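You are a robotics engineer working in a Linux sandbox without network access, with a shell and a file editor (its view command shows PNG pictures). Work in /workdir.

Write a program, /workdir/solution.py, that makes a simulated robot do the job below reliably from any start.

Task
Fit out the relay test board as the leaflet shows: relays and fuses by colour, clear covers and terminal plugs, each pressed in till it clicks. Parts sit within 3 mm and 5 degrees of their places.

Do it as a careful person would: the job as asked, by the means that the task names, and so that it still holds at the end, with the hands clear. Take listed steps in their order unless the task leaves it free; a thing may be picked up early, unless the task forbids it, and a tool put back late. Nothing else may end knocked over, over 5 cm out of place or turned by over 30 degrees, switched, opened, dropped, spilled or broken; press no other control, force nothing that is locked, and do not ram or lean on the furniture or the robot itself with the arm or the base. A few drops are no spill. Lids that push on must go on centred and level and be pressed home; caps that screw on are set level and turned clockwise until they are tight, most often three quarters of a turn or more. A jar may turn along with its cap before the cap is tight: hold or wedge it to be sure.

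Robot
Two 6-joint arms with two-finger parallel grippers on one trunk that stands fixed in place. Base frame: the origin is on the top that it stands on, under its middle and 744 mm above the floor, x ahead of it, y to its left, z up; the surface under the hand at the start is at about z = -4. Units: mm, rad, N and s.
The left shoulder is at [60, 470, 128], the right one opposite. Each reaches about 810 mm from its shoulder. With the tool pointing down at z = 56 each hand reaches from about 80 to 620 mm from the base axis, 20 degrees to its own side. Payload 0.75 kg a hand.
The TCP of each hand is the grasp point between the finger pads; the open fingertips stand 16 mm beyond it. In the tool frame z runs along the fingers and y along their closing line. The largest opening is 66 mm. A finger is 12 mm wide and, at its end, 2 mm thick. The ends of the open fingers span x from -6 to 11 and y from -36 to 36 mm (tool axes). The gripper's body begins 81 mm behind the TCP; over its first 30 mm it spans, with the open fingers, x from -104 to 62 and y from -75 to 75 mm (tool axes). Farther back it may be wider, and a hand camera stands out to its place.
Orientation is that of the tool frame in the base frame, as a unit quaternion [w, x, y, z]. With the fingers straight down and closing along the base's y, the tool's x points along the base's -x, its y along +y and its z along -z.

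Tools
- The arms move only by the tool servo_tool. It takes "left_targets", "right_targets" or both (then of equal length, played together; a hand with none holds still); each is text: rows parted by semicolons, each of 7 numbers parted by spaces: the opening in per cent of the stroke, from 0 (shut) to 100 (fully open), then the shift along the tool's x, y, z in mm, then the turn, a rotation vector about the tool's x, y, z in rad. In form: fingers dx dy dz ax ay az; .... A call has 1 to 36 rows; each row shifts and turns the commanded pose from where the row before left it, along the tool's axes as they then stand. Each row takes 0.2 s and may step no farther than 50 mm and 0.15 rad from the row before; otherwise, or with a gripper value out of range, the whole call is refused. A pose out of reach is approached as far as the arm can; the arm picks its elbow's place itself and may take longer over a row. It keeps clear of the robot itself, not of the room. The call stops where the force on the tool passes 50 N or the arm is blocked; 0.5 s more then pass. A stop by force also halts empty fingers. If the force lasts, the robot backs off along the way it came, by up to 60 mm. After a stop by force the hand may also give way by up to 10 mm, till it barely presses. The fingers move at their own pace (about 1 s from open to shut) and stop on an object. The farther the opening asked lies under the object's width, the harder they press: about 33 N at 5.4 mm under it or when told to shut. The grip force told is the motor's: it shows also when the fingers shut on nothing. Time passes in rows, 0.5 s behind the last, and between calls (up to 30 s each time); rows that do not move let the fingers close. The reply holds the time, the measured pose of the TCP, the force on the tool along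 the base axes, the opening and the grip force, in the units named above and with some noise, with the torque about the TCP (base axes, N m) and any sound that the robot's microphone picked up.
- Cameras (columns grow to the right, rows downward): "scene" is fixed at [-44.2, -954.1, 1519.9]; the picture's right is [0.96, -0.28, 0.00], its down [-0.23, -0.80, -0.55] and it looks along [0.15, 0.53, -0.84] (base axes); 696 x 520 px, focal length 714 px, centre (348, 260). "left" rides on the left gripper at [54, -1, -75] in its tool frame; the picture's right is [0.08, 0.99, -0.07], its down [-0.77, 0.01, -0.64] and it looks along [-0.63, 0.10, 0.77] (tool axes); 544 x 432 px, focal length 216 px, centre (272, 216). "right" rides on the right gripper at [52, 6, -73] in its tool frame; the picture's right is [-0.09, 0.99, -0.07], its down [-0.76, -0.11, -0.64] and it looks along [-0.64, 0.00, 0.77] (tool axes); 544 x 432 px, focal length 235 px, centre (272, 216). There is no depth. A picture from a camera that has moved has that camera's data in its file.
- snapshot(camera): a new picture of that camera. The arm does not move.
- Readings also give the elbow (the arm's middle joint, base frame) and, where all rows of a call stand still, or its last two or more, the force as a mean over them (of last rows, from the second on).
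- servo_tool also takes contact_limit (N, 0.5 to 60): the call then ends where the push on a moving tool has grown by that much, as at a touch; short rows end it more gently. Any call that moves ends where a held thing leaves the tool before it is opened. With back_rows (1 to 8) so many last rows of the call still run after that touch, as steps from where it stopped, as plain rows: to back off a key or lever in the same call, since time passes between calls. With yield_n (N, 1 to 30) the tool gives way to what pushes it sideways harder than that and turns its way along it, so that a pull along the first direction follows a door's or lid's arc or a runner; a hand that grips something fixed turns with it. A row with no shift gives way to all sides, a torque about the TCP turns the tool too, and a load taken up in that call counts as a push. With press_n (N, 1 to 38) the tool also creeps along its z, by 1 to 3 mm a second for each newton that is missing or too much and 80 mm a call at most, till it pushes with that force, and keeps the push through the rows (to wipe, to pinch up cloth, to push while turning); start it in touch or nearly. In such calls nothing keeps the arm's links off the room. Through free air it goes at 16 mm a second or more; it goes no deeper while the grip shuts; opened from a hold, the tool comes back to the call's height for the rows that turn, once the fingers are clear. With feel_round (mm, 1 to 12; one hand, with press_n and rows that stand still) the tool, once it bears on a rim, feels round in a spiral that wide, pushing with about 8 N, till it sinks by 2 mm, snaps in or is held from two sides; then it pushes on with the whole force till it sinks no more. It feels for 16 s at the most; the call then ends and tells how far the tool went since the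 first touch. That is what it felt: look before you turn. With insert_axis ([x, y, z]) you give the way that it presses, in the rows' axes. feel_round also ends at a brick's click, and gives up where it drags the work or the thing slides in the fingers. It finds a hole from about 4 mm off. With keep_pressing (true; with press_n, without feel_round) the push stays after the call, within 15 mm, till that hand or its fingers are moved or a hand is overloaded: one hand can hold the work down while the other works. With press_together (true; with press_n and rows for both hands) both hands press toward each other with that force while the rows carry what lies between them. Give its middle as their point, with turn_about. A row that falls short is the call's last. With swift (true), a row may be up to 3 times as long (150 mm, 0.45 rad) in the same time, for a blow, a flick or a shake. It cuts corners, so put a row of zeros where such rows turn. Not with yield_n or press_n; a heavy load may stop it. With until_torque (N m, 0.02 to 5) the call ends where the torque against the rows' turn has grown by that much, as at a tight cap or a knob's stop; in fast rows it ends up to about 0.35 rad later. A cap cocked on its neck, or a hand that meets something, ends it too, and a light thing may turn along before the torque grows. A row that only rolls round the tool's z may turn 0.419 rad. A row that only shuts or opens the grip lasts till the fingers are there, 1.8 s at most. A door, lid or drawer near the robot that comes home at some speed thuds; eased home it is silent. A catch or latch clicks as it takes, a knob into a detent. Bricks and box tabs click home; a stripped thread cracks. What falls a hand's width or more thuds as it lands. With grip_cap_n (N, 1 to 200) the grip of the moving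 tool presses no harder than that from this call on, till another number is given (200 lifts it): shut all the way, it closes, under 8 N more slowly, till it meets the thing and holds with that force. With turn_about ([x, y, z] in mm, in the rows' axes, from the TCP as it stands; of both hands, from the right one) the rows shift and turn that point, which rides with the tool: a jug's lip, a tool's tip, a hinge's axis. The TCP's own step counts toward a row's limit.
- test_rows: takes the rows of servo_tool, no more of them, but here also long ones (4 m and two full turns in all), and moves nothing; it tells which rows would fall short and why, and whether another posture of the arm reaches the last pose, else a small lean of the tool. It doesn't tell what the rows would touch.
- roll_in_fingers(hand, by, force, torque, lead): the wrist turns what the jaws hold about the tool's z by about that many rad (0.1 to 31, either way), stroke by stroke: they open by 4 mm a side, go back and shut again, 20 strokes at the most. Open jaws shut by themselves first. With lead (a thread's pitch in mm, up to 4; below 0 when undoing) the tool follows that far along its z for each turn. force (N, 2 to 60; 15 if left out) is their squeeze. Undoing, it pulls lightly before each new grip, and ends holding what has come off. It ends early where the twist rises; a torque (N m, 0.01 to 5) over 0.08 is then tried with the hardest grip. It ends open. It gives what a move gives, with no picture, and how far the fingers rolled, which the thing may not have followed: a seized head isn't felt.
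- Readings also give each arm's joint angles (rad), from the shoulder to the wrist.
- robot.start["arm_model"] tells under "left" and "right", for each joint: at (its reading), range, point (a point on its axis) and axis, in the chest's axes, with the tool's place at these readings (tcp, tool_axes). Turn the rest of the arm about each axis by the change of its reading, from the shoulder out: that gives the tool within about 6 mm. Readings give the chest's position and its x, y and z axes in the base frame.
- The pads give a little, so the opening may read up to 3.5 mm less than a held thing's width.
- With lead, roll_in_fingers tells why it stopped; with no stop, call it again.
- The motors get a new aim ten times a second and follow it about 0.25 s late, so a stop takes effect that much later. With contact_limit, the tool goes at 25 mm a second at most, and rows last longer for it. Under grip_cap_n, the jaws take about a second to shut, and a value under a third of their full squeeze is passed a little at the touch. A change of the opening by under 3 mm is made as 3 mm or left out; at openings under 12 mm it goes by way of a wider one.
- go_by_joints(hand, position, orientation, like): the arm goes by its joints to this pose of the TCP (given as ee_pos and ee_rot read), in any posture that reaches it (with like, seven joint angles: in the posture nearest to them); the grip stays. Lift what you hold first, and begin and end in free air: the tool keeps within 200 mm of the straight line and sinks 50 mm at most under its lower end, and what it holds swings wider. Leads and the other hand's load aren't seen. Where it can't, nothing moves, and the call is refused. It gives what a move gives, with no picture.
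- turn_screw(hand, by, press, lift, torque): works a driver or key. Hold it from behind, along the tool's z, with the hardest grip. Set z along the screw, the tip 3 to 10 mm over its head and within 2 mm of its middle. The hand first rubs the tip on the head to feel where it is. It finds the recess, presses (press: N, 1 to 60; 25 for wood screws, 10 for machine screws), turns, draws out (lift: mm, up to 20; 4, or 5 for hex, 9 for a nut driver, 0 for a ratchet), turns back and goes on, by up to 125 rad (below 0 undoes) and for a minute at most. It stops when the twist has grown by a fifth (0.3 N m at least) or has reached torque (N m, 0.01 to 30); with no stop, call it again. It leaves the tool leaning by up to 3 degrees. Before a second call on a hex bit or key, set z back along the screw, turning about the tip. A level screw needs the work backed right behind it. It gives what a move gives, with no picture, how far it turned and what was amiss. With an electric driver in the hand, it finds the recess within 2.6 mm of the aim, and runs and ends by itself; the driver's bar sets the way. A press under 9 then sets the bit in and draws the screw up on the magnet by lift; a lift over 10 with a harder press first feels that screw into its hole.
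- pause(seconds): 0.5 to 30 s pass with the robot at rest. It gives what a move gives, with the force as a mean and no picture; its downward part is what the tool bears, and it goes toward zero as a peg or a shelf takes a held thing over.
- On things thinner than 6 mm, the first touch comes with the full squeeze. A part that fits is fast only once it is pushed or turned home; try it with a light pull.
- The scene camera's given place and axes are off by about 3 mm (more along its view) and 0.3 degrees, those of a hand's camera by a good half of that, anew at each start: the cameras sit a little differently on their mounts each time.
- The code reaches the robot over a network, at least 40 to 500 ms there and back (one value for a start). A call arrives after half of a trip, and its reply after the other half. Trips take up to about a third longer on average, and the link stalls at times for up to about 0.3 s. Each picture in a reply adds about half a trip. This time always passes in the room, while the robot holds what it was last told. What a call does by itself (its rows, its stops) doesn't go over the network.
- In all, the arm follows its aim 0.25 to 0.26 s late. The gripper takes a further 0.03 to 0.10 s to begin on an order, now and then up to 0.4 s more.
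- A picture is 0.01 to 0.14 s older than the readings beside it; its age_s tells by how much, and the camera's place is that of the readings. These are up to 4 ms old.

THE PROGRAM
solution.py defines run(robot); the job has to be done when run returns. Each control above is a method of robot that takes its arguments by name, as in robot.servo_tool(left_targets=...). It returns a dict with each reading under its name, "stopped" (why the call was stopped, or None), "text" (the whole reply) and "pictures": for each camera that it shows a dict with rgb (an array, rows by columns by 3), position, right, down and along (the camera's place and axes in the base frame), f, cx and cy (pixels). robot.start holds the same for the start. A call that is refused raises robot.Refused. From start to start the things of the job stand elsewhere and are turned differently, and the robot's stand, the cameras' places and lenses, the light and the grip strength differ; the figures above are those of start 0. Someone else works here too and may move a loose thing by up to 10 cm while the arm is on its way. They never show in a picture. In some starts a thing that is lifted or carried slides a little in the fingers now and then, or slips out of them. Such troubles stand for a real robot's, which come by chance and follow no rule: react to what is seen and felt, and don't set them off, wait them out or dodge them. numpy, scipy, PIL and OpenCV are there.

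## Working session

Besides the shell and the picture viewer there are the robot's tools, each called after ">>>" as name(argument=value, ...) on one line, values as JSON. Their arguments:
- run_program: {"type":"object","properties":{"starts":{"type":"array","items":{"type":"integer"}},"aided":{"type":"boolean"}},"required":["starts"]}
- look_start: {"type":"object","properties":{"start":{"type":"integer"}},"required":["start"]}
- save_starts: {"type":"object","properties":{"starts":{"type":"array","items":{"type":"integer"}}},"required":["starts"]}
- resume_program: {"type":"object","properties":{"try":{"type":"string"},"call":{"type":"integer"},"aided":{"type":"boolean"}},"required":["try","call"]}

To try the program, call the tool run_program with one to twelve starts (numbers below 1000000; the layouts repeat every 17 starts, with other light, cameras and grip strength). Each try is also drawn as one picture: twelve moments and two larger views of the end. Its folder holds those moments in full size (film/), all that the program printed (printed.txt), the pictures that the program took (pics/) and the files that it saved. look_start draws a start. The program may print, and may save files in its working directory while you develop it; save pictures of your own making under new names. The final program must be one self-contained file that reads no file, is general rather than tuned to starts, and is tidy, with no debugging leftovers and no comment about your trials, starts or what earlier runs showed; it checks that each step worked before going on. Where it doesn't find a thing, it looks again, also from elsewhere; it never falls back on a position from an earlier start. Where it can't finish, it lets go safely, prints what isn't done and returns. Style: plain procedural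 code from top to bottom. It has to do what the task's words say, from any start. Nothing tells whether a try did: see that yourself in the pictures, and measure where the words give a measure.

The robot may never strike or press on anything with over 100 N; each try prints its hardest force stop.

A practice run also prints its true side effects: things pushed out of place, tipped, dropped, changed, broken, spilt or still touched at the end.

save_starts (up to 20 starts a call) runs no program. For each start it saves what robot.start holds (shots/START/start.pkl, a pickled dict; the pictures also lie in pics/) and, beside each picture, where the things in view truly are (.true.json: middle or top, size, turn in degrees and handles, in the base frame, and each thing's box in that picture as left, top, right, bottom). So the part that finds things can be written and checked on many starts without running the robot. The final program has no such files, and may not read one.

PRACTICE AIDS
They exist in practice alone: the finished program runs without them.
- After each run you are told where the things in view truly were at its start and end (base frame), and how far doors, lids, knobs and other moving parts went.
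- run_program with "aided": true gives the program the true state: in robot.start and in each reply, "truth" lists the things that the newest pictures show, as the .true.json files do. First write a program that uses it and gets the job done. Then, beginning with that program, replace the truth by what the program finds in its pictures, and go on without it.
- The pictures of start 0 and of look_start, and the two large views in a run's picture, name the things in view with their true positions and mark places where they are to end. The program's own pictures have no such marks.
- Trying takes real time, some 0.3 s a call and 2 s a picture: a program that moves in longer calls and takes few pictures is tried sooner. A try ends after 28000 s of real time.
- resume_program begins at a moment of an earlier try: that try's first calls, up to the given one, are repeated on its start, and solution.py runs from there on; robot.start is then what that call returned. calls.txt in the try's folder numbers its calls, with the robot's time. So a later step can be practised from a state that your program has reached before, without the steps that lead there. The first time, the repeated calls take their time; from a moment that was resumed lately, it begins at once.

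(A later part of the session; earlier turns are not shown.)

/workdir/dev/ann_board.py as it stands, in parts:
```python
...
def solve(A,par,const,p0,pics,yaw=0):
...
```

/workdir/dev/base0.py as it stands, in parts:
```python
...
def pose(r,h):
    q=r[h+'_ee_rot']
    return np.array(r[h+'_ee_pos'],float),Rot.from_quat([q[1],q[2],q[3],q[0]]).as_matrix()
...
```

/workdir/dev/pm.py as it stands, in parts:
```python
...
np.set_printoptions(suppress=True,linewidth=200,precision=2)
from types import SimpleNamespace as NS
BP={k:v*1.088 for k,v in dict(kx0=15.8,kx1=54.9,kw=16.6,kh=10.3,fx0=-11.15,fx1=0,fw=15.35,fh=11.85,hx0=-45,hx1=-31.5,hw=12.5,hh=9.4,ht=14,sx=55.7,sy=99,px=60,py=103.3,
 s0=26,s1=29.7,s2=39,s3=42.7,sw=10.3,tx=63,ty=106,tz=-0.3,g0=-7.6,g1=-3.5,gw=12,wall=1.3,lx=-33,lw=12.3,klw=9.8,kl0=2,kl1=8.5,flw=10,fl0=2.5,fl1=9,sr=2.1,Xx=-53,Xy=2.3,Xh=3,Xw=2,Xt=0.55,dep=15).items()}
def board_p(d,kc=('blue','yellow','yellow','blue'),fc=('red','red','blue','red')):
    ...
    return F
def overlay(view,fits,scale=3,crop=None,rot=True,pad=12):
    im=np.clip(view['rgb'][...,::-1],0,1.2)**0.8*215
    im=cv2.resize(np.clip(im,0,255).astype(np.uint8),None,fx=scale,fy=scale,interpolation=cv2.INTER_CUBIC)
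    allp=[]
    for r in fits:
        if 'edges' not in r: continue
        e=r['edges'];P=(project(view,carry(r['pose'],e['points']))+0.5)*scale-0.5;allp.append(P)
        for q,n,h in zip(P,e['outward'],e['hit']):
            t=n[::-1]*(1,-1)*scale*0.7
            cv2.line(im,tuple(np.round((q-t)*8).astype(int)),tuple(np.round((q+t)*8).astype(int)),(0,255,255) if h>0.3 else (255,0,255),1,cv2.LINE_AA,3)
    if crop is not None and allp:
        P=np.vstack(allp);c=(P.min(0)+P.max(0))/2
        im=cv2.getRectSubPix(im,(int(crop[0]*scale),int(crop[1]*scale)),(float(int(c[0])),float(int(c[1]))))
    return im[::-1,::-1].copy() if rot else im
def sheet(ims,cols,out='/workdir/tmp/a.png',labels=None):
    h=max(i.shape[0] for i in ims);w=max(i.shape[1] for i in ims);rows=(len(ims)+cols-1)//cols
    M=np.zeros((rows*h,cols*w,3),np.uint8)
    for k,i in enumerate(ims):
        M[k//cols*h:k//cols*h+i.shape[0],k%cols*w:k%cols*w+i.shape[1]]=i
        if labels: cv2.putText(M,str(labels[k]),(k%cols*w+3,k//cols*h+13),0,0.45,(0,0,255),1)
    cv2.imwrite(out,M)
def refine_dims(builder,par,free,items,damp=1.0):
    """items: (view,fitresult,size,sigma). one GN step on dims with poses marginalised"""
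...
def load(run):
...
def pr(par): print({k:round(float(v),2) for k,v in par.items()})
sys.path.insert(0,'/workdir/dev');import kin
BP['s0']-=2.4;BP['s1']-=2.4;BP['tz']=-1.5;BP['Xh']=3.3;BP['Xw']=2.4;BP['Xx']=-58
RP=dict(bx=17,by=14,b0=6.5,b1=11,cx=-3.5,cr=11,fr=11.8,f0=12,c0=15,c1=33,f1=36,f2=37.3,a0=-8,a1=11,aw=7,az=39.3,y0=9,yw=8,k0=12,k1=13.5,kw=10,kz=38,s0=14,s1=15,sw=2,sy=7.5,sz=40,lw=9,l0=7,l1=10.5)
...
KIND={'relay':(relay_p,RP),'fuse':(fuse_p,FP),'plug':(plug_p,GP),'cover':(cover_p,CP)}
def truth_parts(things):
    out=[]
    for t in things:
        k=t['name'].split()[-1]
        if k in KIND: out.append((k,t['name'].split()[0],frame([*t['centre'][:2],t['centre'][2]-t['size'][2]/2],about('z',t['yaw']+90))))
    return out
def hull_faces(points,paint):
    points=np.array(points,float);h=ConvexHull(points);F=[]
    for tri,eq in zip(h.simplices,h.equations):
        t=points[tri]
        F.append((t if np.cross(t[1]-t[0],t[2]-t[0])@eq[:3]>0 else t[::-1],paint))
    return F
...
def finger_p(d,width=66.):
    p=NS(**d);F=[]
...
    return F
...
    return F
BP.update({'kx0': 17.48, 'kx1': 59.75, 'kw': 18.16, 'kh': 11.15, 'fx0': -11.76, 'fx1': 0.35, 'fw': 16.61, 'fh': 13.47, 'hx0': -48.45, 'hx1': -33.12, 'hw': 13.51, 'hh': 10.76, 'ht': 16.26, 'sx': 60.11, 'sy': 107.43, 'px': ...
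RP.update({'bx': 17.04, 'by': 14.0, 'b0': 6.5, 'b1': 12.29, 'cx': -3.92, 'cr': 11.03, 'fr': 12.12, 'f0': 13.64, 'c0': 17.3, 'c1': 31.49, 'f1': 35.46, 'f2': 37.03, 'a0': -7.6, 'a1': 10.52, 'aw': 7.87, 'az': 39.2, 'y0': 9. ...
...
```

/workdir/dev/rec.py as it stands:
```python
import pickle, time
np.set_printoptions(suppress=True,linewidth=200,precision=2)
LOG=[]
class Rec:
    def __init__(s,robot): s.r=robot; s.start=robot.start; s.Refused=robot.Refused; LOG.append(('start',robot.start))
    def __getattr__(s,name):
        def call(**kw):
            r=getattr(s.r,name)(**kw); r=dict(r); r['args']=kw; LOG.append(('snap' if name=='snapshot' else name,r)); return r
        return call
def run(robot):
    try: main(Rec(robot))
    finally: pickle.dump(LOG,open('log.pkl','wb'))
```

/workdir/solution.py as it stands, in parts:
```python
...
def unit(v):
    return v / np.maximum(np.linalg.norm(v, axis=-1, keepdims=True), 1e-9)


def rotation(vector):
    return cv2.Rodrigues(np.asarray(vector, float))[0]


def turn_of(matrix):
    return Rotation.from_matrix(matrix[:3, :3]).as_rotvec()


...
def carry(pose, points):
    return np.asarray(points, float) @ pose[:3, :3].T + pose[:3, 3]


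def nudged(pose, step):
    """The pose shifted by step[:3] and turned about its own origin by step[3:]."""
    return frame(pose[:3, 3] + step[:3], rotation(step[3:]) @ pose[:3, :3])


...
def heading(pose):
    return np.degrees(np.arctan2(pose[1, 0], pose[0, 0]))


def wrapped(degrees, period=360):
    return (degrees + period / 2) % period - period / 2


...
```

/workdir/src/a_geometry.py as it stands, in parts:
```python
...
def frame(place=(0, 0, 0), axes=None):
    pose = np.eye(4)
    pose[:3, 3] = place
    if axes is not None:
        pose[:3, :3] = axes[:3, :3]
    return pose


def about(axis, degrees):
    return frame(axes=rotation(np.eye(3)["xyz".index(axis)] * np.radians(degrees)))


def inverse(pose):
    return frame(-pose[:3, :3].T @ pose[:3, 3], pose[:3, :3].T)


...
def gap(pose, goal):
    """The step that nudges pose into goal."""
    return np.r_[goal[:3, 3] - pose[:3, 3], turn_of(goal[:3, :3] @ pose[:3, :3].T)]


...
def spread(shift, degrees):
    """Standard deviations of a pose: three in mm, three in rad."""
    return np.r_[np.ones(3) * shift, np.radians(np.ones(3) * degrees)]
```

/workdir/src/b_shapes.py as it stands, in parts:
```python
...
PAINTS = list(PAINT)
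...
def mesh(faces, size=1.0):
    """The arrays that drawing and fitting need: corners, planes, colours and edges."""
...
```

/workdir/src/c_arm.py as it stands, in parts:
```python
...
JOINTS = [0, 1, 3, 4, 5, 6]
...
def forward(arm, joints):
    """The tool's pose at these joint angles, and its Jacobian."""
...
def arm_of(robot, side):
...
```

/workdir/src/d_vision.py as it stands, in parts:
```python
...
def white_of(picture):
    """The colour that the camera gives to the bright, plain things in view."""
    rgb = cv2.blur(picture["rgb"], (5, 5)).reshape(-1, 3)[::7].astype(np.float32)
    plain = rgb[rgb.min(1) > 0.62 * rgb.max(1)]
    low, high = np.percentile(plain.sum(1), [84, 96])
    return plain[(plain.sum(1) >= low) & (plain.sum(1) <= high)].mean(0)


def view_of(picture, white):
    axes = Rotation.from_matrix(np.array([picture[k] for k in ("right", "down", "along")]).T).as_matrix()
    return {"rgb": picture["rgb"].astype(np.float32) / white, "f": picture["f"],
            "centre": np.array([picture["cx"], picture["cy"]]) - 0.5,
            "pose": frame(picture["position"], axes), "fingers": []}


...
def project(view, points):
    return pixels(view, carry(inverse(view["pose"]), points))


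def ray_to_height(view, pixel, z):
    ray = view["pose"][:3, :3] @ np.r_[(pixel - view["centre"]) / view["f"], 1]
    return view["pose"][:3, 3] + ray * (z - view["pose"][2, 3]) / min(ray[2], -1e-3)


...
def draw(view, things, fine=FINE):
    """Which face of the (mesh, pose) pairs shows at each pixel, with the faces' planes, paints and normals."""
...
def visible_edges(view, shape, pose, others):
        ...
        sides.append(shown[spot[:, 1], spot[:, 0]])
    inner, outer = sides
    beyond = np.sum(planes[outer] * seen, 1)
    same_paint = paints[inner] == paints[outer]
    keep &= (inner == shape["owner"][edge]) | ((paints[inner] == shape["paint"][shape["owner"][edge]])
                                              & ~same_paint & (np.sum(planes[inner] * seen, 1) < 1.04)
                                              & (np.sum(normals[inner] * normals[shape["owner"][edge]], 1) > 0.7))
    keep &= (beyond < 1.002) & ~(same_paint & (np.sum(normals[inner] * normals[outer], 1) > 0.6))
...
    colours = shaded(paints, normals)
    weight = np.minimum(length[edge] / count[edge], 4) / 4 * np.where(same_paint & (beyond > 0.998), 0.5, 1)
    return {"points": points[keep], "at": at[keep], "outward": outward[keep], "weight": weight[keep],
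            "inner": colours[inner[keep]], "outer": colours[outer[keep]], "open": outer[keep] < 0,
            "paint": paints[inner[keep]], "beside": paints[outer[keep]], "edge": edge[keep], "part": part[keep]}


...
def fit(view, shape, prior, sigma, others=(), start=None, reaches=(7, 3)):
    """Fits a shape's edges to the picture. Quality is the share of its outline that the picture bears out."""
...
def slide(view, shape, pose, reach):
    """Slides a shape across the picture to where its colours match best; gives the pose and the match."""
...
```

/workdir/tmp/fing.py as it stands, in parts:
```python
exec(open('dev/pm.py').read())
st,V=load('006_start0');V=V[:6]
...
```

```bash
cd /workdir && python - <<'E'
import re
s=open('dev/pm.py').read()
i=s.index("NP_=dict");j=s.index("BP.update")
s=s[:i]+'''NP_=dict(xa=6.5,xb=-2.5,t=2,ya=0.3,za=17.3,zb=17,xc=15.2,yc=4.5,xe=15.2,ye=23.7,xd=-17.7,yd=4.3)
def loft(a,b,paint):
    a,b=np.array(a,float),np.array(b,float);middle=np.vstack([a,b]).mean(0)
    T=[np.array(t) for i in range(len(a)) for t in ((a[i-1],a[i],b[i]),(a[i-1],b[i],b[i-1]))]+[a,b]
    return [(t if np.cross(t[1]-t[0],t[2]-t[0])@(t[0]-middle)>0 else t[::-1],paint) for t in T]
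def finger_p(d,width=66.):
    p=NS(**d);F=[]
    tip=[(p.xa,p.ya,p.za),(p.xb,p.ya,p.zb),(p.xb,p.t,p.zb),(p.xa,p.t,p.za)]
    root=[(p.xc,p.yc,-34),(p.xd,p.yd,-34),(p.xd,p.ye,-34),(p.xe,p.ye,-34)]
    for s in (1,-1): F+=loft(*[(np.array(q)+(0,width/2,0))*(1,s,1) for q in (tip,root)],'finger')
    return F
def knuckle_p(width=66.):
    F=[];side=np.array([(16,-33),(25,-42),(28.5,-52),(27,-80),(-19,-80),(-25,-56),(-17.7,-33)])
    for s in (1,-1): F+=loft(*[np.insert(side,1,s*(y+width/2),1) for y in (4.3,24)],'finger')
    return F
'''+s[j:]
open('dev/pm.py','w').write(s)
s=open('src/d_vision.py').read()
s=s.replace('''keep &= ~(same_paint & (paints[inner] == PAINTS.index("clear")))''','''keep &= ~(same_paint & (paints[inner] >= PAINTS.index("clear")))''')
open('src/d_vision.py','w').write(s)
E
cat > tmp/fing2.py <<'E'
exec(open('dev/pm.py').read())
def toolview(v,h):
    v=dict(v);v['pose']=inverse(frame(*kin.pose(v['read'],h)))@v['pose'];v['w']=v['read'][h+'_width'];return v
V=[toolview(v,'left') for v in load('006_start0')[1][:6]]
S=[]
for n in range(20):
    st=pickle.load(open('shots/%d/start.pkl'%n,'rb'))
    for h in ('left','right'):
        p=st['pictures'][h];v=view_of(p,white_of(p));v['read']=st;S.append(toolview(v,h))
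par=dict(NP_);sg=spread(1.8,0.17);P=[np.eye(4)]*len(S)
for it in range(8):
    R=[fit(v,mesh(finger_p(par,66)),np.eye(4),sg,[(mesh(knuckle_p(66)),p)],start=p,reaches=(9,3) if it<2 else (3,)) for v,p in zip(S,P)]
    P=[r['pose'] for r in R]
    par=refine_dims(finger_p,par,['xa','xb','t','za','zb','xe','ye','xd','yd','ya'],[(v,r,1,sg) for v,r in zip(S,R)])
pr(par);G=np.array([gap(np.eye(4),p) for p in P]);print(G.mean(0)[:3],G.std(0)[:3],np.degrees(G.std(0)[3:]),np.abs(G).max(0)[:3]);print([round(r['quality'],2) for r in R])
ims=[]
for v in V+S[2:5]:
    r=fit(v,mesh(finger_p(par,v['w'])),np.eye(4),sg,[(mesh(knuckle_p(v['w'])),np.eye(4))],reaches=(9,3));print(v['w'],r['pose'][:3,3],r['quality'])
    m=draw(v,[(mesh(finger_p(par,v['w'])+knuckle_p(v['w'])),r['pose'])],1)[0]>=0
    v['rgb'][m,2]+=0.25
    ims.append(overlay(v,[r],1.1))
sheet(ims,3)
E
python tmp/fing2.py
```

```text
rms 0.759 q 0.507 maxstep 0.86 xb
rms 0.311 q 0.743 maxstep 0.75 ye
rms 0.269 q 0.756 maxstep 0.48 za
rms 0.264 q 0.759 maxstep 0.43 za
rms 0.258 q 0.762 maxstep 0.53 zb
rms 0.250 q 0.764 maxstep 0.49 zb
rms 0.243 q 0.766 maxstep 0.53 zb
rms 0.245 q 0.763 maxstep 0.54 za
{'xa': 6.31, 'xb': 0.31, 't': 2.48, 'ya': -1.22, 'za': 12.36, 'zb': 12.72, 'xc': 15.2, 'yc': 4.5, 'xe': 15.94, 'ye': 21.79, 'xd': -16.76, 'yd': 3.42}
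[0.92 0.36 4.86] [1.5  1.1  2.54] [0.08 0.07 0.13] [3.99 2.95 9.86]
[np.float64(0.82), np.float64(0.75), np.float64(0.73), np.float64(0.81), np.float64(0.7), np.float64(0.78), np.float64(0.81), np.float64(0.76), np.float64(0.79), np.float64(0.6), np.float64(0.72), np.float64(0.73), np.float64(0.74), np.float64(0.73), np.float64(0.78), np.float64(0.76), np.float64(0.74), np.float64(0.76), np.float64(0.83), np.float64(0.77), np.float64(0.8), np.float64(0.81), np.float64(0.78), np.float64(0.8), np.float64(0.79), np.float64(0.75), np.float64(0.83), np.float64(0.73), np.float64(0.78), np.float64(0.77), np.float64(0.76), np.float64(0.76), np.float64(0.7), np.float64(0.72), np.float64(0.81), np.float64(0.73), np.float64(0.8), np.float64(0.79), np.float64(0.78), np.float64(0.73)]
66.1 [0.75 0.67 4.16] 0.7804689286856984
50.0 [1.17 0.84 2.81] 0.791288876006508
36.0 [1.82 0.81 1.22] 0.7490576226285841
24.1 [ 2.96  0.76 -1.53] 0.7633611613464517
11.9 [ 6.07  0.67 -7.63] 0.5449133161444359
0.0 [ 1.89  0.76 -0.03] 0.7950315603848499
65.9 [-0.76 -1.02  6.55] 0.6877705589810221
65.9 [-1.71  0.74  1.33] 0.4902930439008185
66.0 [-1.02 -1.51  6.68] 0.6723251482157104
```

View /workdir/tmp/a.png

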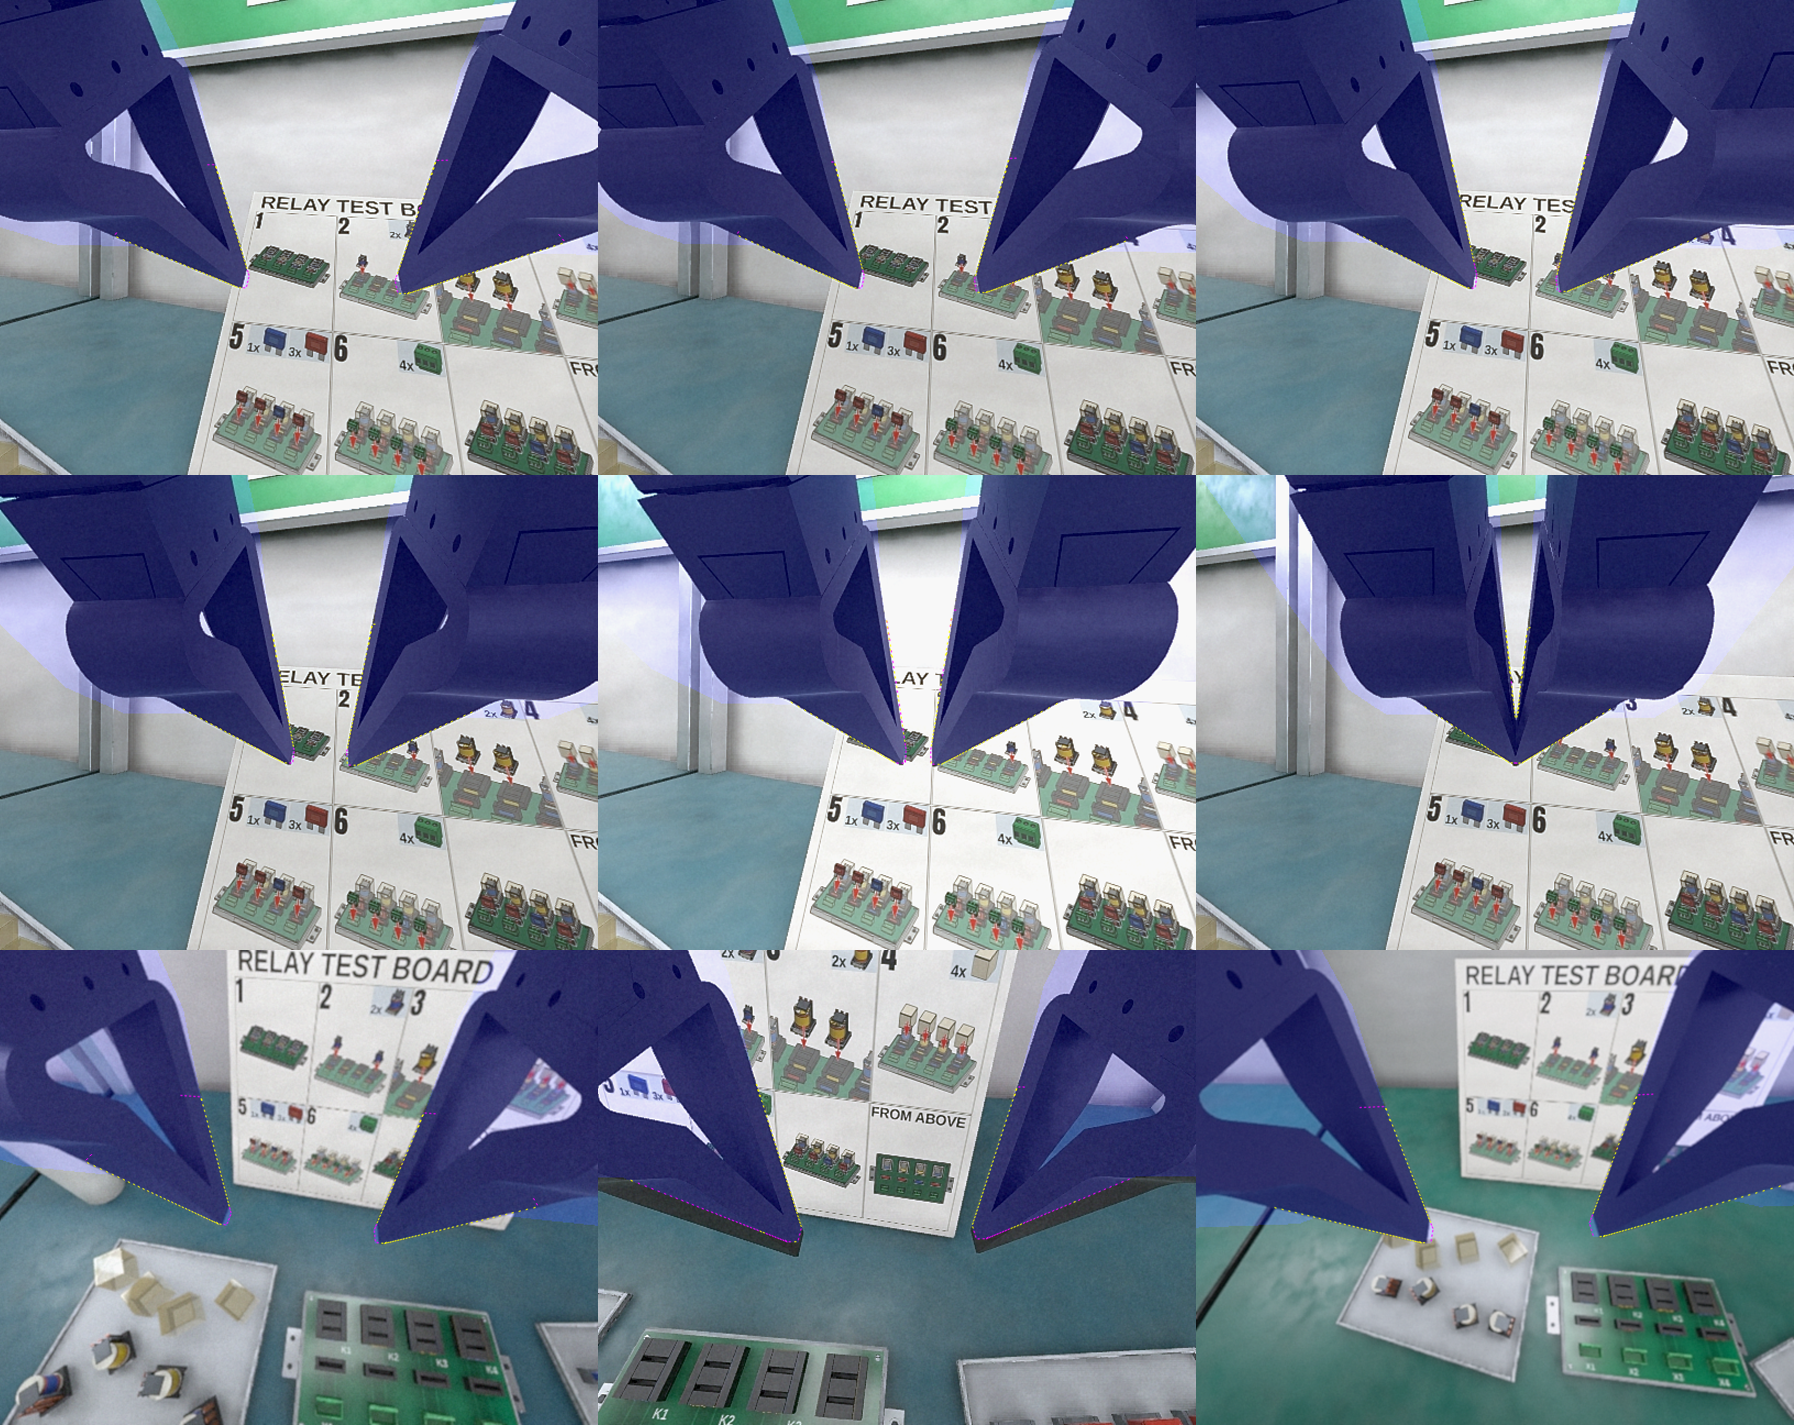

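```bash
cd /workdir && cat > tmp/fing2.py <<'E'
exec(open('dev/pm.py').read())
def toolview(v,h):
    v=dict(v);v['pose']=inverse(frame(*kin.pose(v['read'],h)))@v['pose'];v['w']=v['read'][h+'_width'];return v
V=[dict(toolview(v,'left'),id=0) for v in load('006_start0')[1][:5]]
for n in range(20):
    st=pickle.load(open('shots/%d/start.pkl'%n,'rb'))
    for k,h in enumerate(('left','right')):
        p=st['pictures'][h];v=view_of(p,white_of(p));v['read']=st;V.append(dict(toolview(v,h),id=2*n+k,w=66))
par=dict(NP_);sg=spread(2.5,0.17);T=np.zeros((40,3));free=['xa','xb','t','za','zb','xe','ye','xd','yd','ya']
for it in range(7):
    R=[]
    for v in V:
        m=mesh(finger_p(par,v['w']));p=frame(T[v['id']])
        c=[fit(v,m,p,sg,[(mesh(knuckle_p(v['w'])),p)],start=frame([dx,0,0])@p,reaches=(9,3) if it<3 else (3,)) for dx in ((0,-3,3) if it<3 else (0,))]
        R.append(max(c,key=lambda r:r['quality']))
    def res(x):
        q=dict(par);q.update(zip(free,x[:len(free)]));t=x[len(free):].reshape(-1,3);out=[t.ravel()/1.5,(x[:len(free)]-[NP_[k] for k in free])/1.5]
        M={w:mesh(finger_p(q,w)) for w in {v['w'] for v in V}}
        for i,(v,r) in enumerate(zip(V,R)):
            e=r['edges'];m=M[v['w']];P=m['corners'][e['edge']]*(1-e['part'])+m['corners'][m['following'][e['edge']]]*e['part']+t[v['id']]
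            out.append((np.sum((project(v,P)-e['at'])*e['outward'],1)-e['aim'])*np.sqrt(e['weight']*e['hit'])*(2 if i<5 else 1))
        return np.concatenate(out)
    s=least_squares(res,np.r_[[par[k] for k in free],T.ravel()],loss='soft_l1',max_nfev=6)
    par.update(zip(free,s.x));T=s.x[len(free):].reshape(-1,3);print(s.cost,T.mean(0),T.std(0),np.mean([r['quality'] for r in R]))
pr(par);print(np.array([r['quality'] for r in R]));print(np.abs(T).max(0))
for v,r in zip(V[:6],R): print(v['w'],r['pose'][:3,3])
E
time python tmp/fing2.py
```

```text
6616.028348211406 [0.09 0.17 0.06] [0.62 0.45 0.16] 0.5244528501100375
4397.893844159642 [0.08 0.25 0.06] [0.93 0.68 0.24] 0.8084755107523084
3114.6653218315346 [0.07 0.28 0.06] [1.02 0.77 0.28] 0.8271684472450375
496.3320520691674 [0.07 0.32 0.05] [1.34 1.05 1.12] 0.7592926878800783
421.8036385337752 [0.05 0.37 0.38] [1.49 1.1  1.64] 0.8100105250150984
408.9484569846858 [0.09 0.4  0.58] [1.56 1.09 1.92] 0.8307619561799582
402.86898807440093 [0.11 0.41 0.63] [1.57 1.1  1.97] 0.8373606814577237
{'xa': 8.08, 'xb': -1.7, 't': 1.7, 'ya': -0.04, 'za': 15.04, 'zb': 15.06, 'xc': 15.2, 'yc': 4.5, 'xe': 17.76, 'ye': 23.69, 'xd': -19.71, 'yd': 4.97}
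[0.89 0.87 0.8  0.81 0.67 0.89 0.84 0.8  0.88 0.77 0.86 0.88 0.83 0.87 0.84 0.81 0.82 0.82 0.79 0.84 0.83 0.82 0.83 0.9  0.83 0.87 0.87 0.85 0.88 0.85 0.83 0.89 0.8  0.86 0.83 0.85 0.82 0.75 0.79
 0.9  0.82 0.88 0.87 0.87 0.8 ]
[3.3  2.98 5.62]
66.1 [-0.18  0.7  -0.17]
50.0 [-0.12  0.91 -0.54]
36.0 [-0.23  0.86 -0.17]
24.1 [-0.42  0.87  0.14]
11.9 [ 0.48  0.9  -1.47]
66 [-0.22  0.51 -0.2 ]
real	0m31.126s
user	0m35.947s
sys	0m0.440s
```

```bash
cd /workdir && sed -i 's/^NP_=dict(.*/NP_=dict(xa=7.7,xb=-2.1,t=1.7,ya=0,za=15.9,zb=15.9,xc=15.2,yc=4.5,xe=17.5,ye=24,xd=-20.3,yd=5.05)/; s/(28.5,-52),(27,-80)/(27.5,-52),(23,-80)/' dev/pm.py && cat tmp/fitdims.py && cat > tmp/cal.py <<'E'
exec(open('dev/pm.py').read())
O={k:pickle.load(open('tmp/obs_%s.pkl'%k,'rb')) for k in ('board','relay','fuse','plug','cover')}
for k in O: print(k,len(O[k]),[type(x) for x in O[k][0]])
E
python tmp/cal.py
```

```text
exec(open('dev/pm.py').read())
RP.update(s0=12.5,s1=13.5,k0=10.8,k1=12,a1=10,a0=-7.5,y0=8,cx=-4.3,sy=7)
# fingers
items=[]
VV=[]
for i in range(20):
    s=pickle.load(open(f'shots/{i}/start.pkl','rb'))
    for h in('left','right'): VV.append((view_of(s['pictures'][h],white_of(s['pictures'][h])),frame(*kin.pose(s,h))))
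par=NP_
runs=[load(r)[1] for r in('003_start0','005_start17','005_start34')]
for V in runs:
    for v in V:
        if v['cam']!='scene': v['fingers']=[(mesh(finger_p(par)),frame(*kin.pose(v['read'],v['cam'])))]
for kind in sys.argv[1:]:
    if kind=='board':
        b=board_p;par=BP;free=list(par)
    else:
        b,par=KIND[kind];free=[k for k in par if k not in {'relay':('b0','by'),'fuse':('cz','cy'),'plug':('b1','by'),'cover':('by',)}[kind]]
    obs=[]
    for V in runs:
        parts=[('board',None,frame([262,0,13],about('z',4)))] if kind=='board' else truth_parts(V[-1]['truth'])
        for v in V:
            if v['cam']=='scene': continue
            for k,col,P in parts:
                if k!=kind: continue
                c=carry(inverse(v['pose'])@P,[0,0,15]);u=pixels(v,c)
                if c[2]<30 or np.linalg.norm(c)>(260 if k=='board' else 185) or not(40<u[0]<500 and 30<u[1]<400): continue
                paint_maps(v)
                if k!='board' and v['hidden'][int(u[1]),int(u[0])]: continue
                M=mesh(b(par) if k=='board' else b(par,col),0.93)
                rs=[]
                for dz,yaw in ((-5,0),(5,0),(0,5),(0,-5)):
                    Q,sc=slide(v,M,frame([0,0,dz])@P@about('z',yaw),27)
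                    rs.append(fit(v,M,Q,spread(12,4),reaches=(7,4,3)))
                r=max(rs,key=lambda r:r['quality']);obs.append([v,r,col,P])
    print(kind,len(obs),np.sort([o[1]['quality'] for o in obs]))
    for it in range(10):
        thr=np.percentile([o[1]['quality'] for o in obs],20)
        par=refine_dims(b,par,free,[(v,r,0.93,spread(12,4)) for v,r,c,P in obs if r['quality']>thr])
        for o in obs: o[1]=fit(o[0],mesh(b(par) if kind=='board' else b(par,o[2]),0.93),o[3],spread(12,4),start=o[1]['pose'],reaches=(5,3) if it%3==0 else (3,))
    pr(par);print(np.sort([o[1]['quality'] for o in obs]))
    pickle.dump([(o[0]['cam'],o[0]['read'],o[0]['pose'],o[1]['pose'],o[1]['quality'],o[1]['information'],o[3]) for o in obs],open(f'tmp/obs_{kind}.pkl','wb'))
    obs.sort(key=lambda o:-o[1]['support'])
    if kind!='board': sheet([overlay(o[0],[o[1]],5,(78,90)) for o in obs[:10]],5,f'tmp/{kind}.png')
board 34 [<class 'str'>, <class 'dict'>, <class 'numpy.ndarray'>, <class 'numpy.ndarray'>, <class 'numpy.float64'>, <class 'numpy.ndarray'>, <class 'numpy.ndarray'>]
relay 22 [<class 'str'>, <class 'dict'>, <class 'numpy.ndarray'>, <class 'numpy.ndarray'>, <class 'numpy.float64'>, <class 'numpy.ndarray'>, <class 'numpy.ndarray'>]
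fuse 35 [<class 'str'>, <class 'dict'>, <class 'numpy.ndarray'>, <class 'numpy.ndarray'>, <class 'numpy.float64'>, <class 'numpy.ndarray'>, <class 'numpy.ndarray'>]
plug 35 [<class 'str'>, <class 'dict'>, <class 'numpy.ndarray'>, <class 'numpy.ndarray'>, <class 'numpy.float64'>, <class 'numpy.ndarray'>, <class 'numpy.ndarray'>]
cover 4 [<class 'str'>, <class 'dict'>, <class 'numpy.ndarray'>, <class 'numpy.ndarray'>, <class 'numpy.float64'>, <class 'numpy.ndarray'>, <class 'numpy.ndarray'>]
```

```bash
cd /workdir && cat > tmp/cal.py <<'E'
exec(open('dev/pm.py').read());exec(open('src/c_arm.py').read())
O={k:pickle.load(open('tmp/obs_%s.pkl'%k,'rb')) for k in ('board','relay','fuse','plug')}
class Rb: pass
for run in ('005_start17','005_start34'):
    rb=Rb();rb.start=st=load(run)[0];A={h:arm_of(rb,h) for h in('left','right')}
    eye={h:inverse(frame(*kin.pose(st,h)))@view_of(st['pictures'][h],1)['pose'] for h in A}
    obs=[]
    for k in O:
        for h,rd,vp,P,q,I,tr in O[k]:
            if np.linalg.norm((inverse(frame(*kin.pose(rd,h)))@vp-eye[h])[:3,3])<0.8 and q>0.38: obs.append((k,h,np.array(rd[h+'_joint angles'])[JOINTS],vp,P,I,tr))
    def true(h,q,x):
        p,J=forward(A[h],q);q2=q+x[:6]+np.array([0,x[6],x[7],x[8],x[8],0])*J[2]/500
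        return forward(A[h],q2)[0]@frame(x[9:12])@eye[h]
    def res(x,show=False,parts=True):
        B=frame(x[:3],about('z',x[3]));s=x[4];out=[np.r_[x[5:17],x[17:29]]/np.tile(np.r_[[.04]*6,[.02]*3,[2]*3],2)]
        for k,h,q,vp,P,I,tr in obs:
            L=inverse(vp)@P;L[:3,3]*=s;C=true(h,q,x[5:17] if h=='left' else x[17:29]);g=gap(C@L,B if k=='board' else tr)
            cov=np.linalg.inv(I+np.eye(6)*1e-3)*4+np.diag(spread(0.7,0.2 if k in('board','relay') else 2)**2)
            if parts or k=='board': out.append(np.linalg.solve(np.linalg.cholesky(cov),g))
            if show: print(k,h,g[:3],np.degrees(g[3:]))
        return np.concatenate(out)
    for parts in (False,True):
        s=least_squares(res,np.r_[260,0,14,5,1,np.zeros(24)],loss='soft_l1',kwargs=dict(parts=parts));x=s.x
        print(run,parts,x[:5],'\n',np.degrees(x[5:14]),x[14:17],'\n',np.degrees(x[17:26]),x[26:29])
    res(x,run[-1]=='7')
E
python tmp/cal.py
```

```text
005_start17 False [263.63  -9.69  13.89   5.72   1.  ] 
 [-0.13 -0.9   1.34  2.68 -3.03  0.94 -0.34 -0.18  0.39] [-2.26  0.98  0.28] 
 [-0.37  0.22  0.34 -0.37  0.96  1.74  0.15  0.48  0.19] [-0.85 -0.28  0.77]
005_start17 True [262.71  -7.51  14.46   6.15   0.99] 
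 [-0.13 -1.57  2.12  2.76 -3.21  1.35 -0.89  0.48  0.02] [-2.38  0.76 -0.1 ] 
 [-0.11  0.84 -0.92 -0.59  1.21  1.63  0.52 -0.7   0.89] [-1.41 -0.02  2.01]
board left [-0.47  0.88 -0.69] [ 0.07 -0.15  0.  ]
board left [ 0.01 -0.09 -0.16] [-0.15 -0.12 -0.28]
board left [ 1.07 -0.05 -0.09] [-0.06 -0.27  0.01]
board left [ 0.3  -0.22  0.42] [-0.3  -0.12  0.03]
board left [-0.09  0.26 -0.37] [-0.04 -0.26  0.09]
board left [ 1.91 -0.05  0.2 ] [ 0.26 -0.46  0.05]
board left [-0.26 -0.74  0.02] [-0.1  -0.01  0.06]
board right [ 0.09  0.04 -0.  ] [0.04 0.37 0.06]
board right [-0.36  0.14 -0.3 ] [ 0.15  0.21 -0.07]
board right [0.12 0.15 0.5 ] [ 0.1  0.3 -0. ]
board right [-0.54 -0.14  0.51] [-0.    0.17  0.07]
board right [-0.09 -0.14 -0.22] [-0.15  0.18 -0.15]
relay left [-1.93  0.24  0.88] [ 0.7  -1.85  0.92]
relay left [-1.15  0.2   1.37] [ 0.23 -0.83  1.05]
relay left [-0.99  0.54  0.76] [ 0.7  -0.7   0.17]
relay left [-1.71 -0.48  1.38] [ 0.6  -0.94  1.02]
fuse right [-1.1   0.82  0.65] [1.31 1.59 1.19]
fuse right [-0.31  1.26  1.31] [0.65 0.61 0.53]
fuse right [-0.97 -0.7  -0.07] [-0.31  2.44 -0.43]
fuse right [-0.05  1.74  0.95] [1.25 0.17 0.54]
fuse right [-0.15  1.7   0.7 ] [1.81 0.84 1.25]
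fuse right [-0.75  0.31  0.57] [0.93 1.19 1.09]
fuse right [-0.24  1.71 -1.35] [2.03 1.29 1.1 ]
plug right [ 0.09  1.34 -0.78] [ 2.69 -0.79 -0.05]
plug right [-0.6  -1.17 -1.75] [-1.14  0.01  0.14]
plug right [-0.92 -1.56 -2.56] [-0.36 -0.36  0.26]
plug right [ 0.91  0.67 -0.81] [ 1.92 -2.69  1.53]
plug right [ 1.24 -2.32 -1.44] [-3.51 -3.42 -0.76]
plug right [0.51 0.26 0.24] [ 1.41 -0.2   2.07]
plug right [ 0.87 -1.16 -0.07] [-0.69  0.06 -1.27]
plug right [ 1.48 -0.86 -0.38] [-0.16 -0.37 -0.7 ]
plug right [1.3  1.78 0.66] [ 1.06 -0.63 -0.29]
plug right [ 0.08 -0.25 -0.39] [ 1.56 -0.23 -0.92]
plug right [0.14 1.14 0.33] [3.   0.32 0.65]
plug right [-0.53 -1.37 -0.79] [-1.06  2.01  0.29]
plug right [-0.1  -1.57 -2.07] [0.17 0.43 0.28]
005_start34 False [263.5  -10.74  12.17   5.79   1.  ] 
 [-0.09 -0.07  1.37  2.67 -3.27  1.32  0.36 -0.1   0.16] [1.03 0.82 1.29] 
 [-0.38  0.23  1.06 -0.43  0.53  1.82  0.13  0.91  0.87] [ 0.82 -1.02  0.59]
005_start34 True [262.84  -7.49  14.6    6.35   1.  ] 
 [-0.21 -1.92  2.47  2.73 -3.31  1.76 -1.18  0.91  0.66] [0.94 0.32 0.88] 
 [-0.1   0.87 -0.6  -0.64  1.18  1.58  0.49  0.03  0.81] [ 0.8  -0.49  2.89]
```

```bash
cd /workdir
python - <<'E'
s=open('dev/pm.py').read()
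import re
def grab(a,b): return s[s.index(a):s.index(b)]
models="from types import SimpleNamespace as NS\n"+grab("BP={k:v","def overlay")+grab("RP=dict","def truth_parts")+grab("NP_=dict","BP.update")+s[s.index("BP.update"):]
open('dev/models.py','w').write(models)
tools=s[:s.index("from types")]+"exec(open('/workdir/dev/models.py').read())\n"+grab("def overlay","BP['s0']-=")+grab("def truth_parts","def hull_faces")
open('dev/pm.py','w').write(tools)
E
cat > src/c_arm.py <<'E'
# ---------------------------------------------------------------- the arms
# "joints" are the readings. The true angles differ from them by "error", which is measured
# on the board. Friction makes each joint trail its commanded angle ("aim") by its "play".

JOINTS = [0, 1, 3, 4, 5, 6]
STROKE = 66.0
DOWN = frame(axes=np.diag([-1.0, 1.0, -1.0]))


def forward(arm, angles):
    """The tool's pose at these joint angles, and its Jacobian."""
    chain, axes, points = np.eye(4), [], []
    for axis, point, angle in zip(arm["axes"], arm["points"], angles - arm["zero"]):
        axes.append(chain[:3, :3] @ axis)
        points.append(carry(chain, point))
        turn = rotation(axis * angle)
        chain = chain @ frame(point - turn @ point, turn)
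    pose = chain @ arm["tool"]
    return pose, np.vstack([np.cross(axes, pose[:3, 3] - points).T, np.transpose(axes)])


def bend(arm, joints, error):
    """How far the true angles lie from the readings: an offset, and a sag that grows with the lever."""
    return error[:6] + error[6:] * forward(arm, joints)[1][2] / 500


def true_pose(arm, joints, error):
    return forward(arm, joints + bend(arm, joints, error))[0]


def posture(arm, goal, margin=0.03):
    """The joint readings at which the tool truly stands at the goal, or None if it can't."""
    angles = arm["zero"].copy()
    now, then = [(pose[:3, 3] - 200 * pose[:3, 2] - arm["points"][0])[:2] for pose in (arm["tool"], goal)]
    angles[0] += arm["axes"][0, 2] * np.arctan2(now[0] * then[1] - now[1] * then[0], now @ then)
    pose, jacobian = forward(arm, angles)
    angles[5] += gap(pose, goal)[3:] @ jacobian[3:, 5]
    for _ in range(16):
        pose, jacobian = forward(arm, angles)
        step = np.linalg.lstsq(jacobian, gap(pose, goal), rcond=None)[0]
        angles += step / max(1, np.abs(step).max() / 0.5)
        if np.abs(step).max() < 1e-3:
            joints = wrapped(angles - bend(arm, angles, arm["error"]), 2 * np.pi)
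            room = np.minimum(joints - arm["range"][:, 0], arm["range"][:, 1] - joints)
            return joints if np.all(room > margin * np.array([1, 1, 3, 1, 1, 1])) else None
    return None


def take_readings(arm, reply):
    side = arm["side"]
    arm["joints"] = np.array(reply[side + "_joint angles"])[JOINTS]
    arm["pose"] = true_pose(arm, arm["joints"], arm["error"])
    arm["width"] = reply[side + "_width"]
    arm["force"] = np.array(reply[side + "_wrist_force"])


def arm_of(robot, side):
    model = robot.start["arm_model"][side]
    chest = np.array(robot.start["chest position"])
    arm = {"robot": robot, "side": side, "zero": np.array(model["at"])[JOINTS],
           "range": np.array(model["range"])[JOINTS], "axes": unit(np.array(model["axis"])[JOINTS]),
           "points": np.array(model["point"])[JOINTS] + chest, "opening": STROKE, "error": np.zeros(12),
           "tool": frame(model["tcp"] + chest, Rotation.from_matrix(np.transpose(model["tool_axes"])).as_matrix()),
           "play": np.array([3, 14, 5, 3, 4, 4]) / 1000}
    take_readings(arm, robot.start)
    arm["aim"] = arm["joints"]
    return arm


def send(arm, aims, trust=1.0, **options):
    """Commands these joint angles, one row each, and works out from the readings where the aim now lies."""
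    for first in range(0, len(aims), 36):
        rows, expected, command = [], arm["joints"], forward(arm, arm["aim"])[0]
        for aim in aims[first:first + 36]:
            before, command = command, forward(arm, aim)[0]
            step = inverse(before) @ command
            row = np.r_[100 * arm["opening"] / STROKE, step[:3, 3], turn_of(step)]
            rows.append(" ".join("%.5f" % value for value in row))
            expected = np.clip(expected, aim - arm["play"], aim + arm["play"])
        reply = arm["robot"].servo_tool(**{arm["side"] + "_targets": "; ".join(rows)}, **options)
        take_readings(arm, reply)
        if reply["stopped"]:
            arm["aim"] = arm["joints"]
            break
        arm["aim"] = aim + trust * (arm["joints"] - expected)
    return reply


def follow(arm, path, trust=1.0, **options):
    """Takes the joints along a path of readings, leading each by its play."""
    aims, before, lead = [], arm["joints"], arm["aim"] - arm["joints"]
    for joints in path:
        moves = np.abs(joints - before) > 0.0009
        lead = np.where(moves, np.sign(joints - before) * arm["play"], lead)
        before = np.where(moves, joints, before)
        aims.append(before + lead)
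    return send(arm, aims, trust, **options)


def straight(arm, start, goal, stride):
    """The joint readings along a straight line, as far as they are within reach."""
    step = gap(start, goal)
    count = int(max(np.linalg.norm(step[:3]) / stride, np.linalg.norm(step[3:]) / 0.08)) + 1
    path = [posture(arm, nudged(start, step * (i + 1) / count), 0.01) for i in range(count)]
    return [joints for joints in path if joints is not None]


def swing(arm, start, goal):
    """The joint readings from one posture to another, in steps that fit into rows."""
    poses = [forward(arm, start + (goal - start) * i / 8)[0] for i in range(9)]
    steps = np.array([gap(a, b) for a, b in zip(poses, poses[1:])]).reshape(8, 2, 3)
    count = int(8 * np.max(np.linalg.norm(steps, axis=2) / (28, 0.1))) + 1
    return [start + (goal - start) * part for part in np.r_[0.3 / count, (np.arange(count) + 0.7) / count, 1]]


def glide(arm, goal, stride=15.0, **options):
    return follow(arm, straight(arm, arm["pose"], goal, stride) or [arm["joints"]], **options)


def grip(arm, opening, **options):
    arm["opening"] = float(np.clip(opening, 0, STROKE))
    return send(arm, [arm["aim"]] * 2, 0, **options)


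E
cat > src/e_board.py <<'E'
# ---------------------------------------------------------------- the cameras and the board

def fingers_at(pose, width):
    return [(mesh(blade_faces(width) + knuckle_faces(width)), pose)]


def mount_camera(arm):
    """Finds where the hand's camera truly sits, from how it sees the fingers."""
    picture = arm["robot"].start["pictures"][arm["side"]]
    arm["white"] = white_of(picture)
    view = view_of(picture, arm["white"])
    view["pose"] = inverse(arm["pose"]) @ view["pose"]
    blades, knuckles = mesh(blade_faces(arm["width"])), [(mesh(knuckle_faces(arm["width"])), np.eye(4))]
    fits = [fit(view, blades, np.eye(4), spread(2.5, 0.01), knuckles, frame((x, 0, 0)), (9, 5, 3)) for x in (-3, 0, 3)]
    best = max(fits, key=lambda found: found["quality"])
    arm["eye"] = inverse(best["pose"]) @ view["pose"] if best["quality"] > 0.55 else view["pose"]


def look(arm):
    picture = arm["robot"].snapshot(camera=arm["side"])["pictures"][arm["side"]]
    view = view_of(picture, arm["white"])
    view.update(pose=arm["pose"] @ arm["eye"], fingers=fingers_at(arm["pose"], arm["width"]))
    return view


def search(view, shape, guesses, reach, sigma, others=(), keep=3):
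    """Slides each guess to its best place, fits the most likely ones and gives the best fit."""
    slid = sorted((slide(view, shape, guess, reach) for guess in guesses), key=lambda result: -result[1])
    fits = [dict(fit(view, shape, pose, sigma, others, reaches=(7, 4, 3)), match=match) for pose, match in slid[:keep]]
    return max(fits, key=lambda found: found["quality"] + found["match"])


def spot_board(view, shape):
    """The board, wherever it lies in the lower part of the picture."""
    below = frame(ray_to_height(view, view["centre"] * (1, 0.45), 15))
    rough = max((slide(view, shape, below @ about("z", yaw), 100) for yaw in range(0, 360, 10)), key=lambda r: r[1])[0]
    sight = rough[:3, 3] - view["pose"][:3, 3]
    guesses = [frame(sight * far) @ rough @ about("z", yaw) for far in (-0.1, -0.04, 0.03, 0.1) for yaw in (-5, 0, 5)]
    return search(view, shape, guesses, 18, spread(20, 5))


def calibrate(job):
    """Solves for the board's place, the size of things and the joints' errors from all sightings of the board."""
    arms = list(job["arms"].values())
    doubt = np.radians([0.4, 0.8, 1.2, 2.5, 2.5, 2.5, 0.01, 0.5, 0.6, 0.6, 0.6, 0.01])

    def misses(x):
        board, errors = frame(x[:3], about("z", x[3])), x[5:].reshape(2, 12)
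        result = [(errors / doubt).ravel(), [(x[4] - 1) / 0.08, (x[2] - 15) / 10]]
        for arm, error in zip(arms, errors):
            for joints, seen, weight in arm["sightings"]:
                camera = true_pose(arm, joints, error) @ arm["eye"]
                result.append(weight @ gap(camera @ frame(seen[:3, 3] * x[4], seen), board))
        return np.concatenate(result)

    first = np.r_[job["board"][:3, 3], heading(job["board"]), job["size"], arms[0]["error"], arms[1]["error"]]
    x = least_squares(misses, first, loss="soft_l1", f_scale=2, x_scale="jac", max_nfev=25).x
    job["board"], job["size"] = frame(x[:3], about("z", x[3])), x[4]
    for arm, error in zip(arms, x[5:].reshape(2, 12)):
        arm["error"], arm["pose"] = error, true_pose(arm, arm["joints"], error)
    debug("calibrate", x[:5], np.degrees(x[5:17]), np.degrees(x[17:]), np.abs(misses(x)[26:]).max())


def note_sighting(job, arm, view, found):
    seen = inverse(view["pose"]) @ found["pose"]
    covariance = 4 * np.linalg.inv(found["information"] + 1e-3 * np.eye(6)) + np.diag(spread(0.6, 0.2) ** 2)
    weight = np.linalg.inv(np.linalg.cholesky(covariance))
    arm["sightings"].append((arm["joints"], frame(seen[:3, 3] / job["size"], seen), weight))


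E
cat >> dev/models.py <<'E'
def blade_faces(w): return finger_p(NP_,w)
def knuckle_faces(w): return knuckle_p(w)
E
cat >> dev/rec.py <<'E'
def debug(*a): print(*[np.round(x,2) if isinstance(x,(float,np.ndarray)) else x for x in a])
E
cat > dev/build.py <<'E'
import sys,glob
F=sorted(glob.glob('/workdir/src/*.py'))
open('/workdir/solution.py','w').write(''.join(open(f).read() for f in F+['/workdir/dev/models.py','/workdir/dev/rec.py']+sys.argv[1:]))
E
cat > tmp/lib.py <<'E'
def go(arm,goal):
    q=posture(arm,goal)
    if q is None: print('UNREACHABLE',goal[:3,3]);return False
    r=follow(arm,swing(arm,arm['joints'],q));g=gap(goal,arm['pose']);debug('  go',arm['side'],goal[:3,3],g[:3],np.degrees(g[3:]),notes(r));return True
def notes(r): return [l for l in r['text'].split('\n') if not l.startswith(('left_','right_','chest','time_s','left joints','right joints','truth'))]
def tool(p,yaw=0,pitch=0): return frame(p,about('z',yaw)@about('y',pitch)@DOWN)
def setup(robot):
    job={'arms':{s:arm_of(robot,s) for s in('left','right')},'size':1.0}
    for a in job['arms'].values(): mount_camera(a);a['sightings']=[]
    L,R=job['arms'].values()
    go(R,tool([250,-330,230]))
    for arm,s in ((L,1),(R,-1)):
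        for p,yaw,pitch in (((285,25*s,150),0,15),((285,-15*s,60),0,0),((215,40*s,55),0,-25),((260,30*s,70),-80*s,0),((250,90*s,80),80*s,15)):
            go(arm,tool(p,yaw,pitch));v=look(arm);shape=mesh(board_p(BP),job['size'])
            f=spot_board(v,shape) if not arm['sightings'] else search(v,shape,[job['board']],20,spread(8,3))
            debug('board',f['pose'][:3,3],np.degrees(turn_of(f['pose'])),f['quality'],f['match'])
            if f['quality']>0.3:
                job.setdefault('board',f['pose']);note_sighting(job,arm,v,f);calibrate(job)
        go(arm,tool([260,120*s,200]));go(arm,tool([250,330*s,230]))
    return job
E
cat > tmp/e3.py <<'E'
def main(robot):
    job=setup(robot)
E
python dev/build.py tmp/lib.py tmp/e3.py
```

```text
(no output)
```

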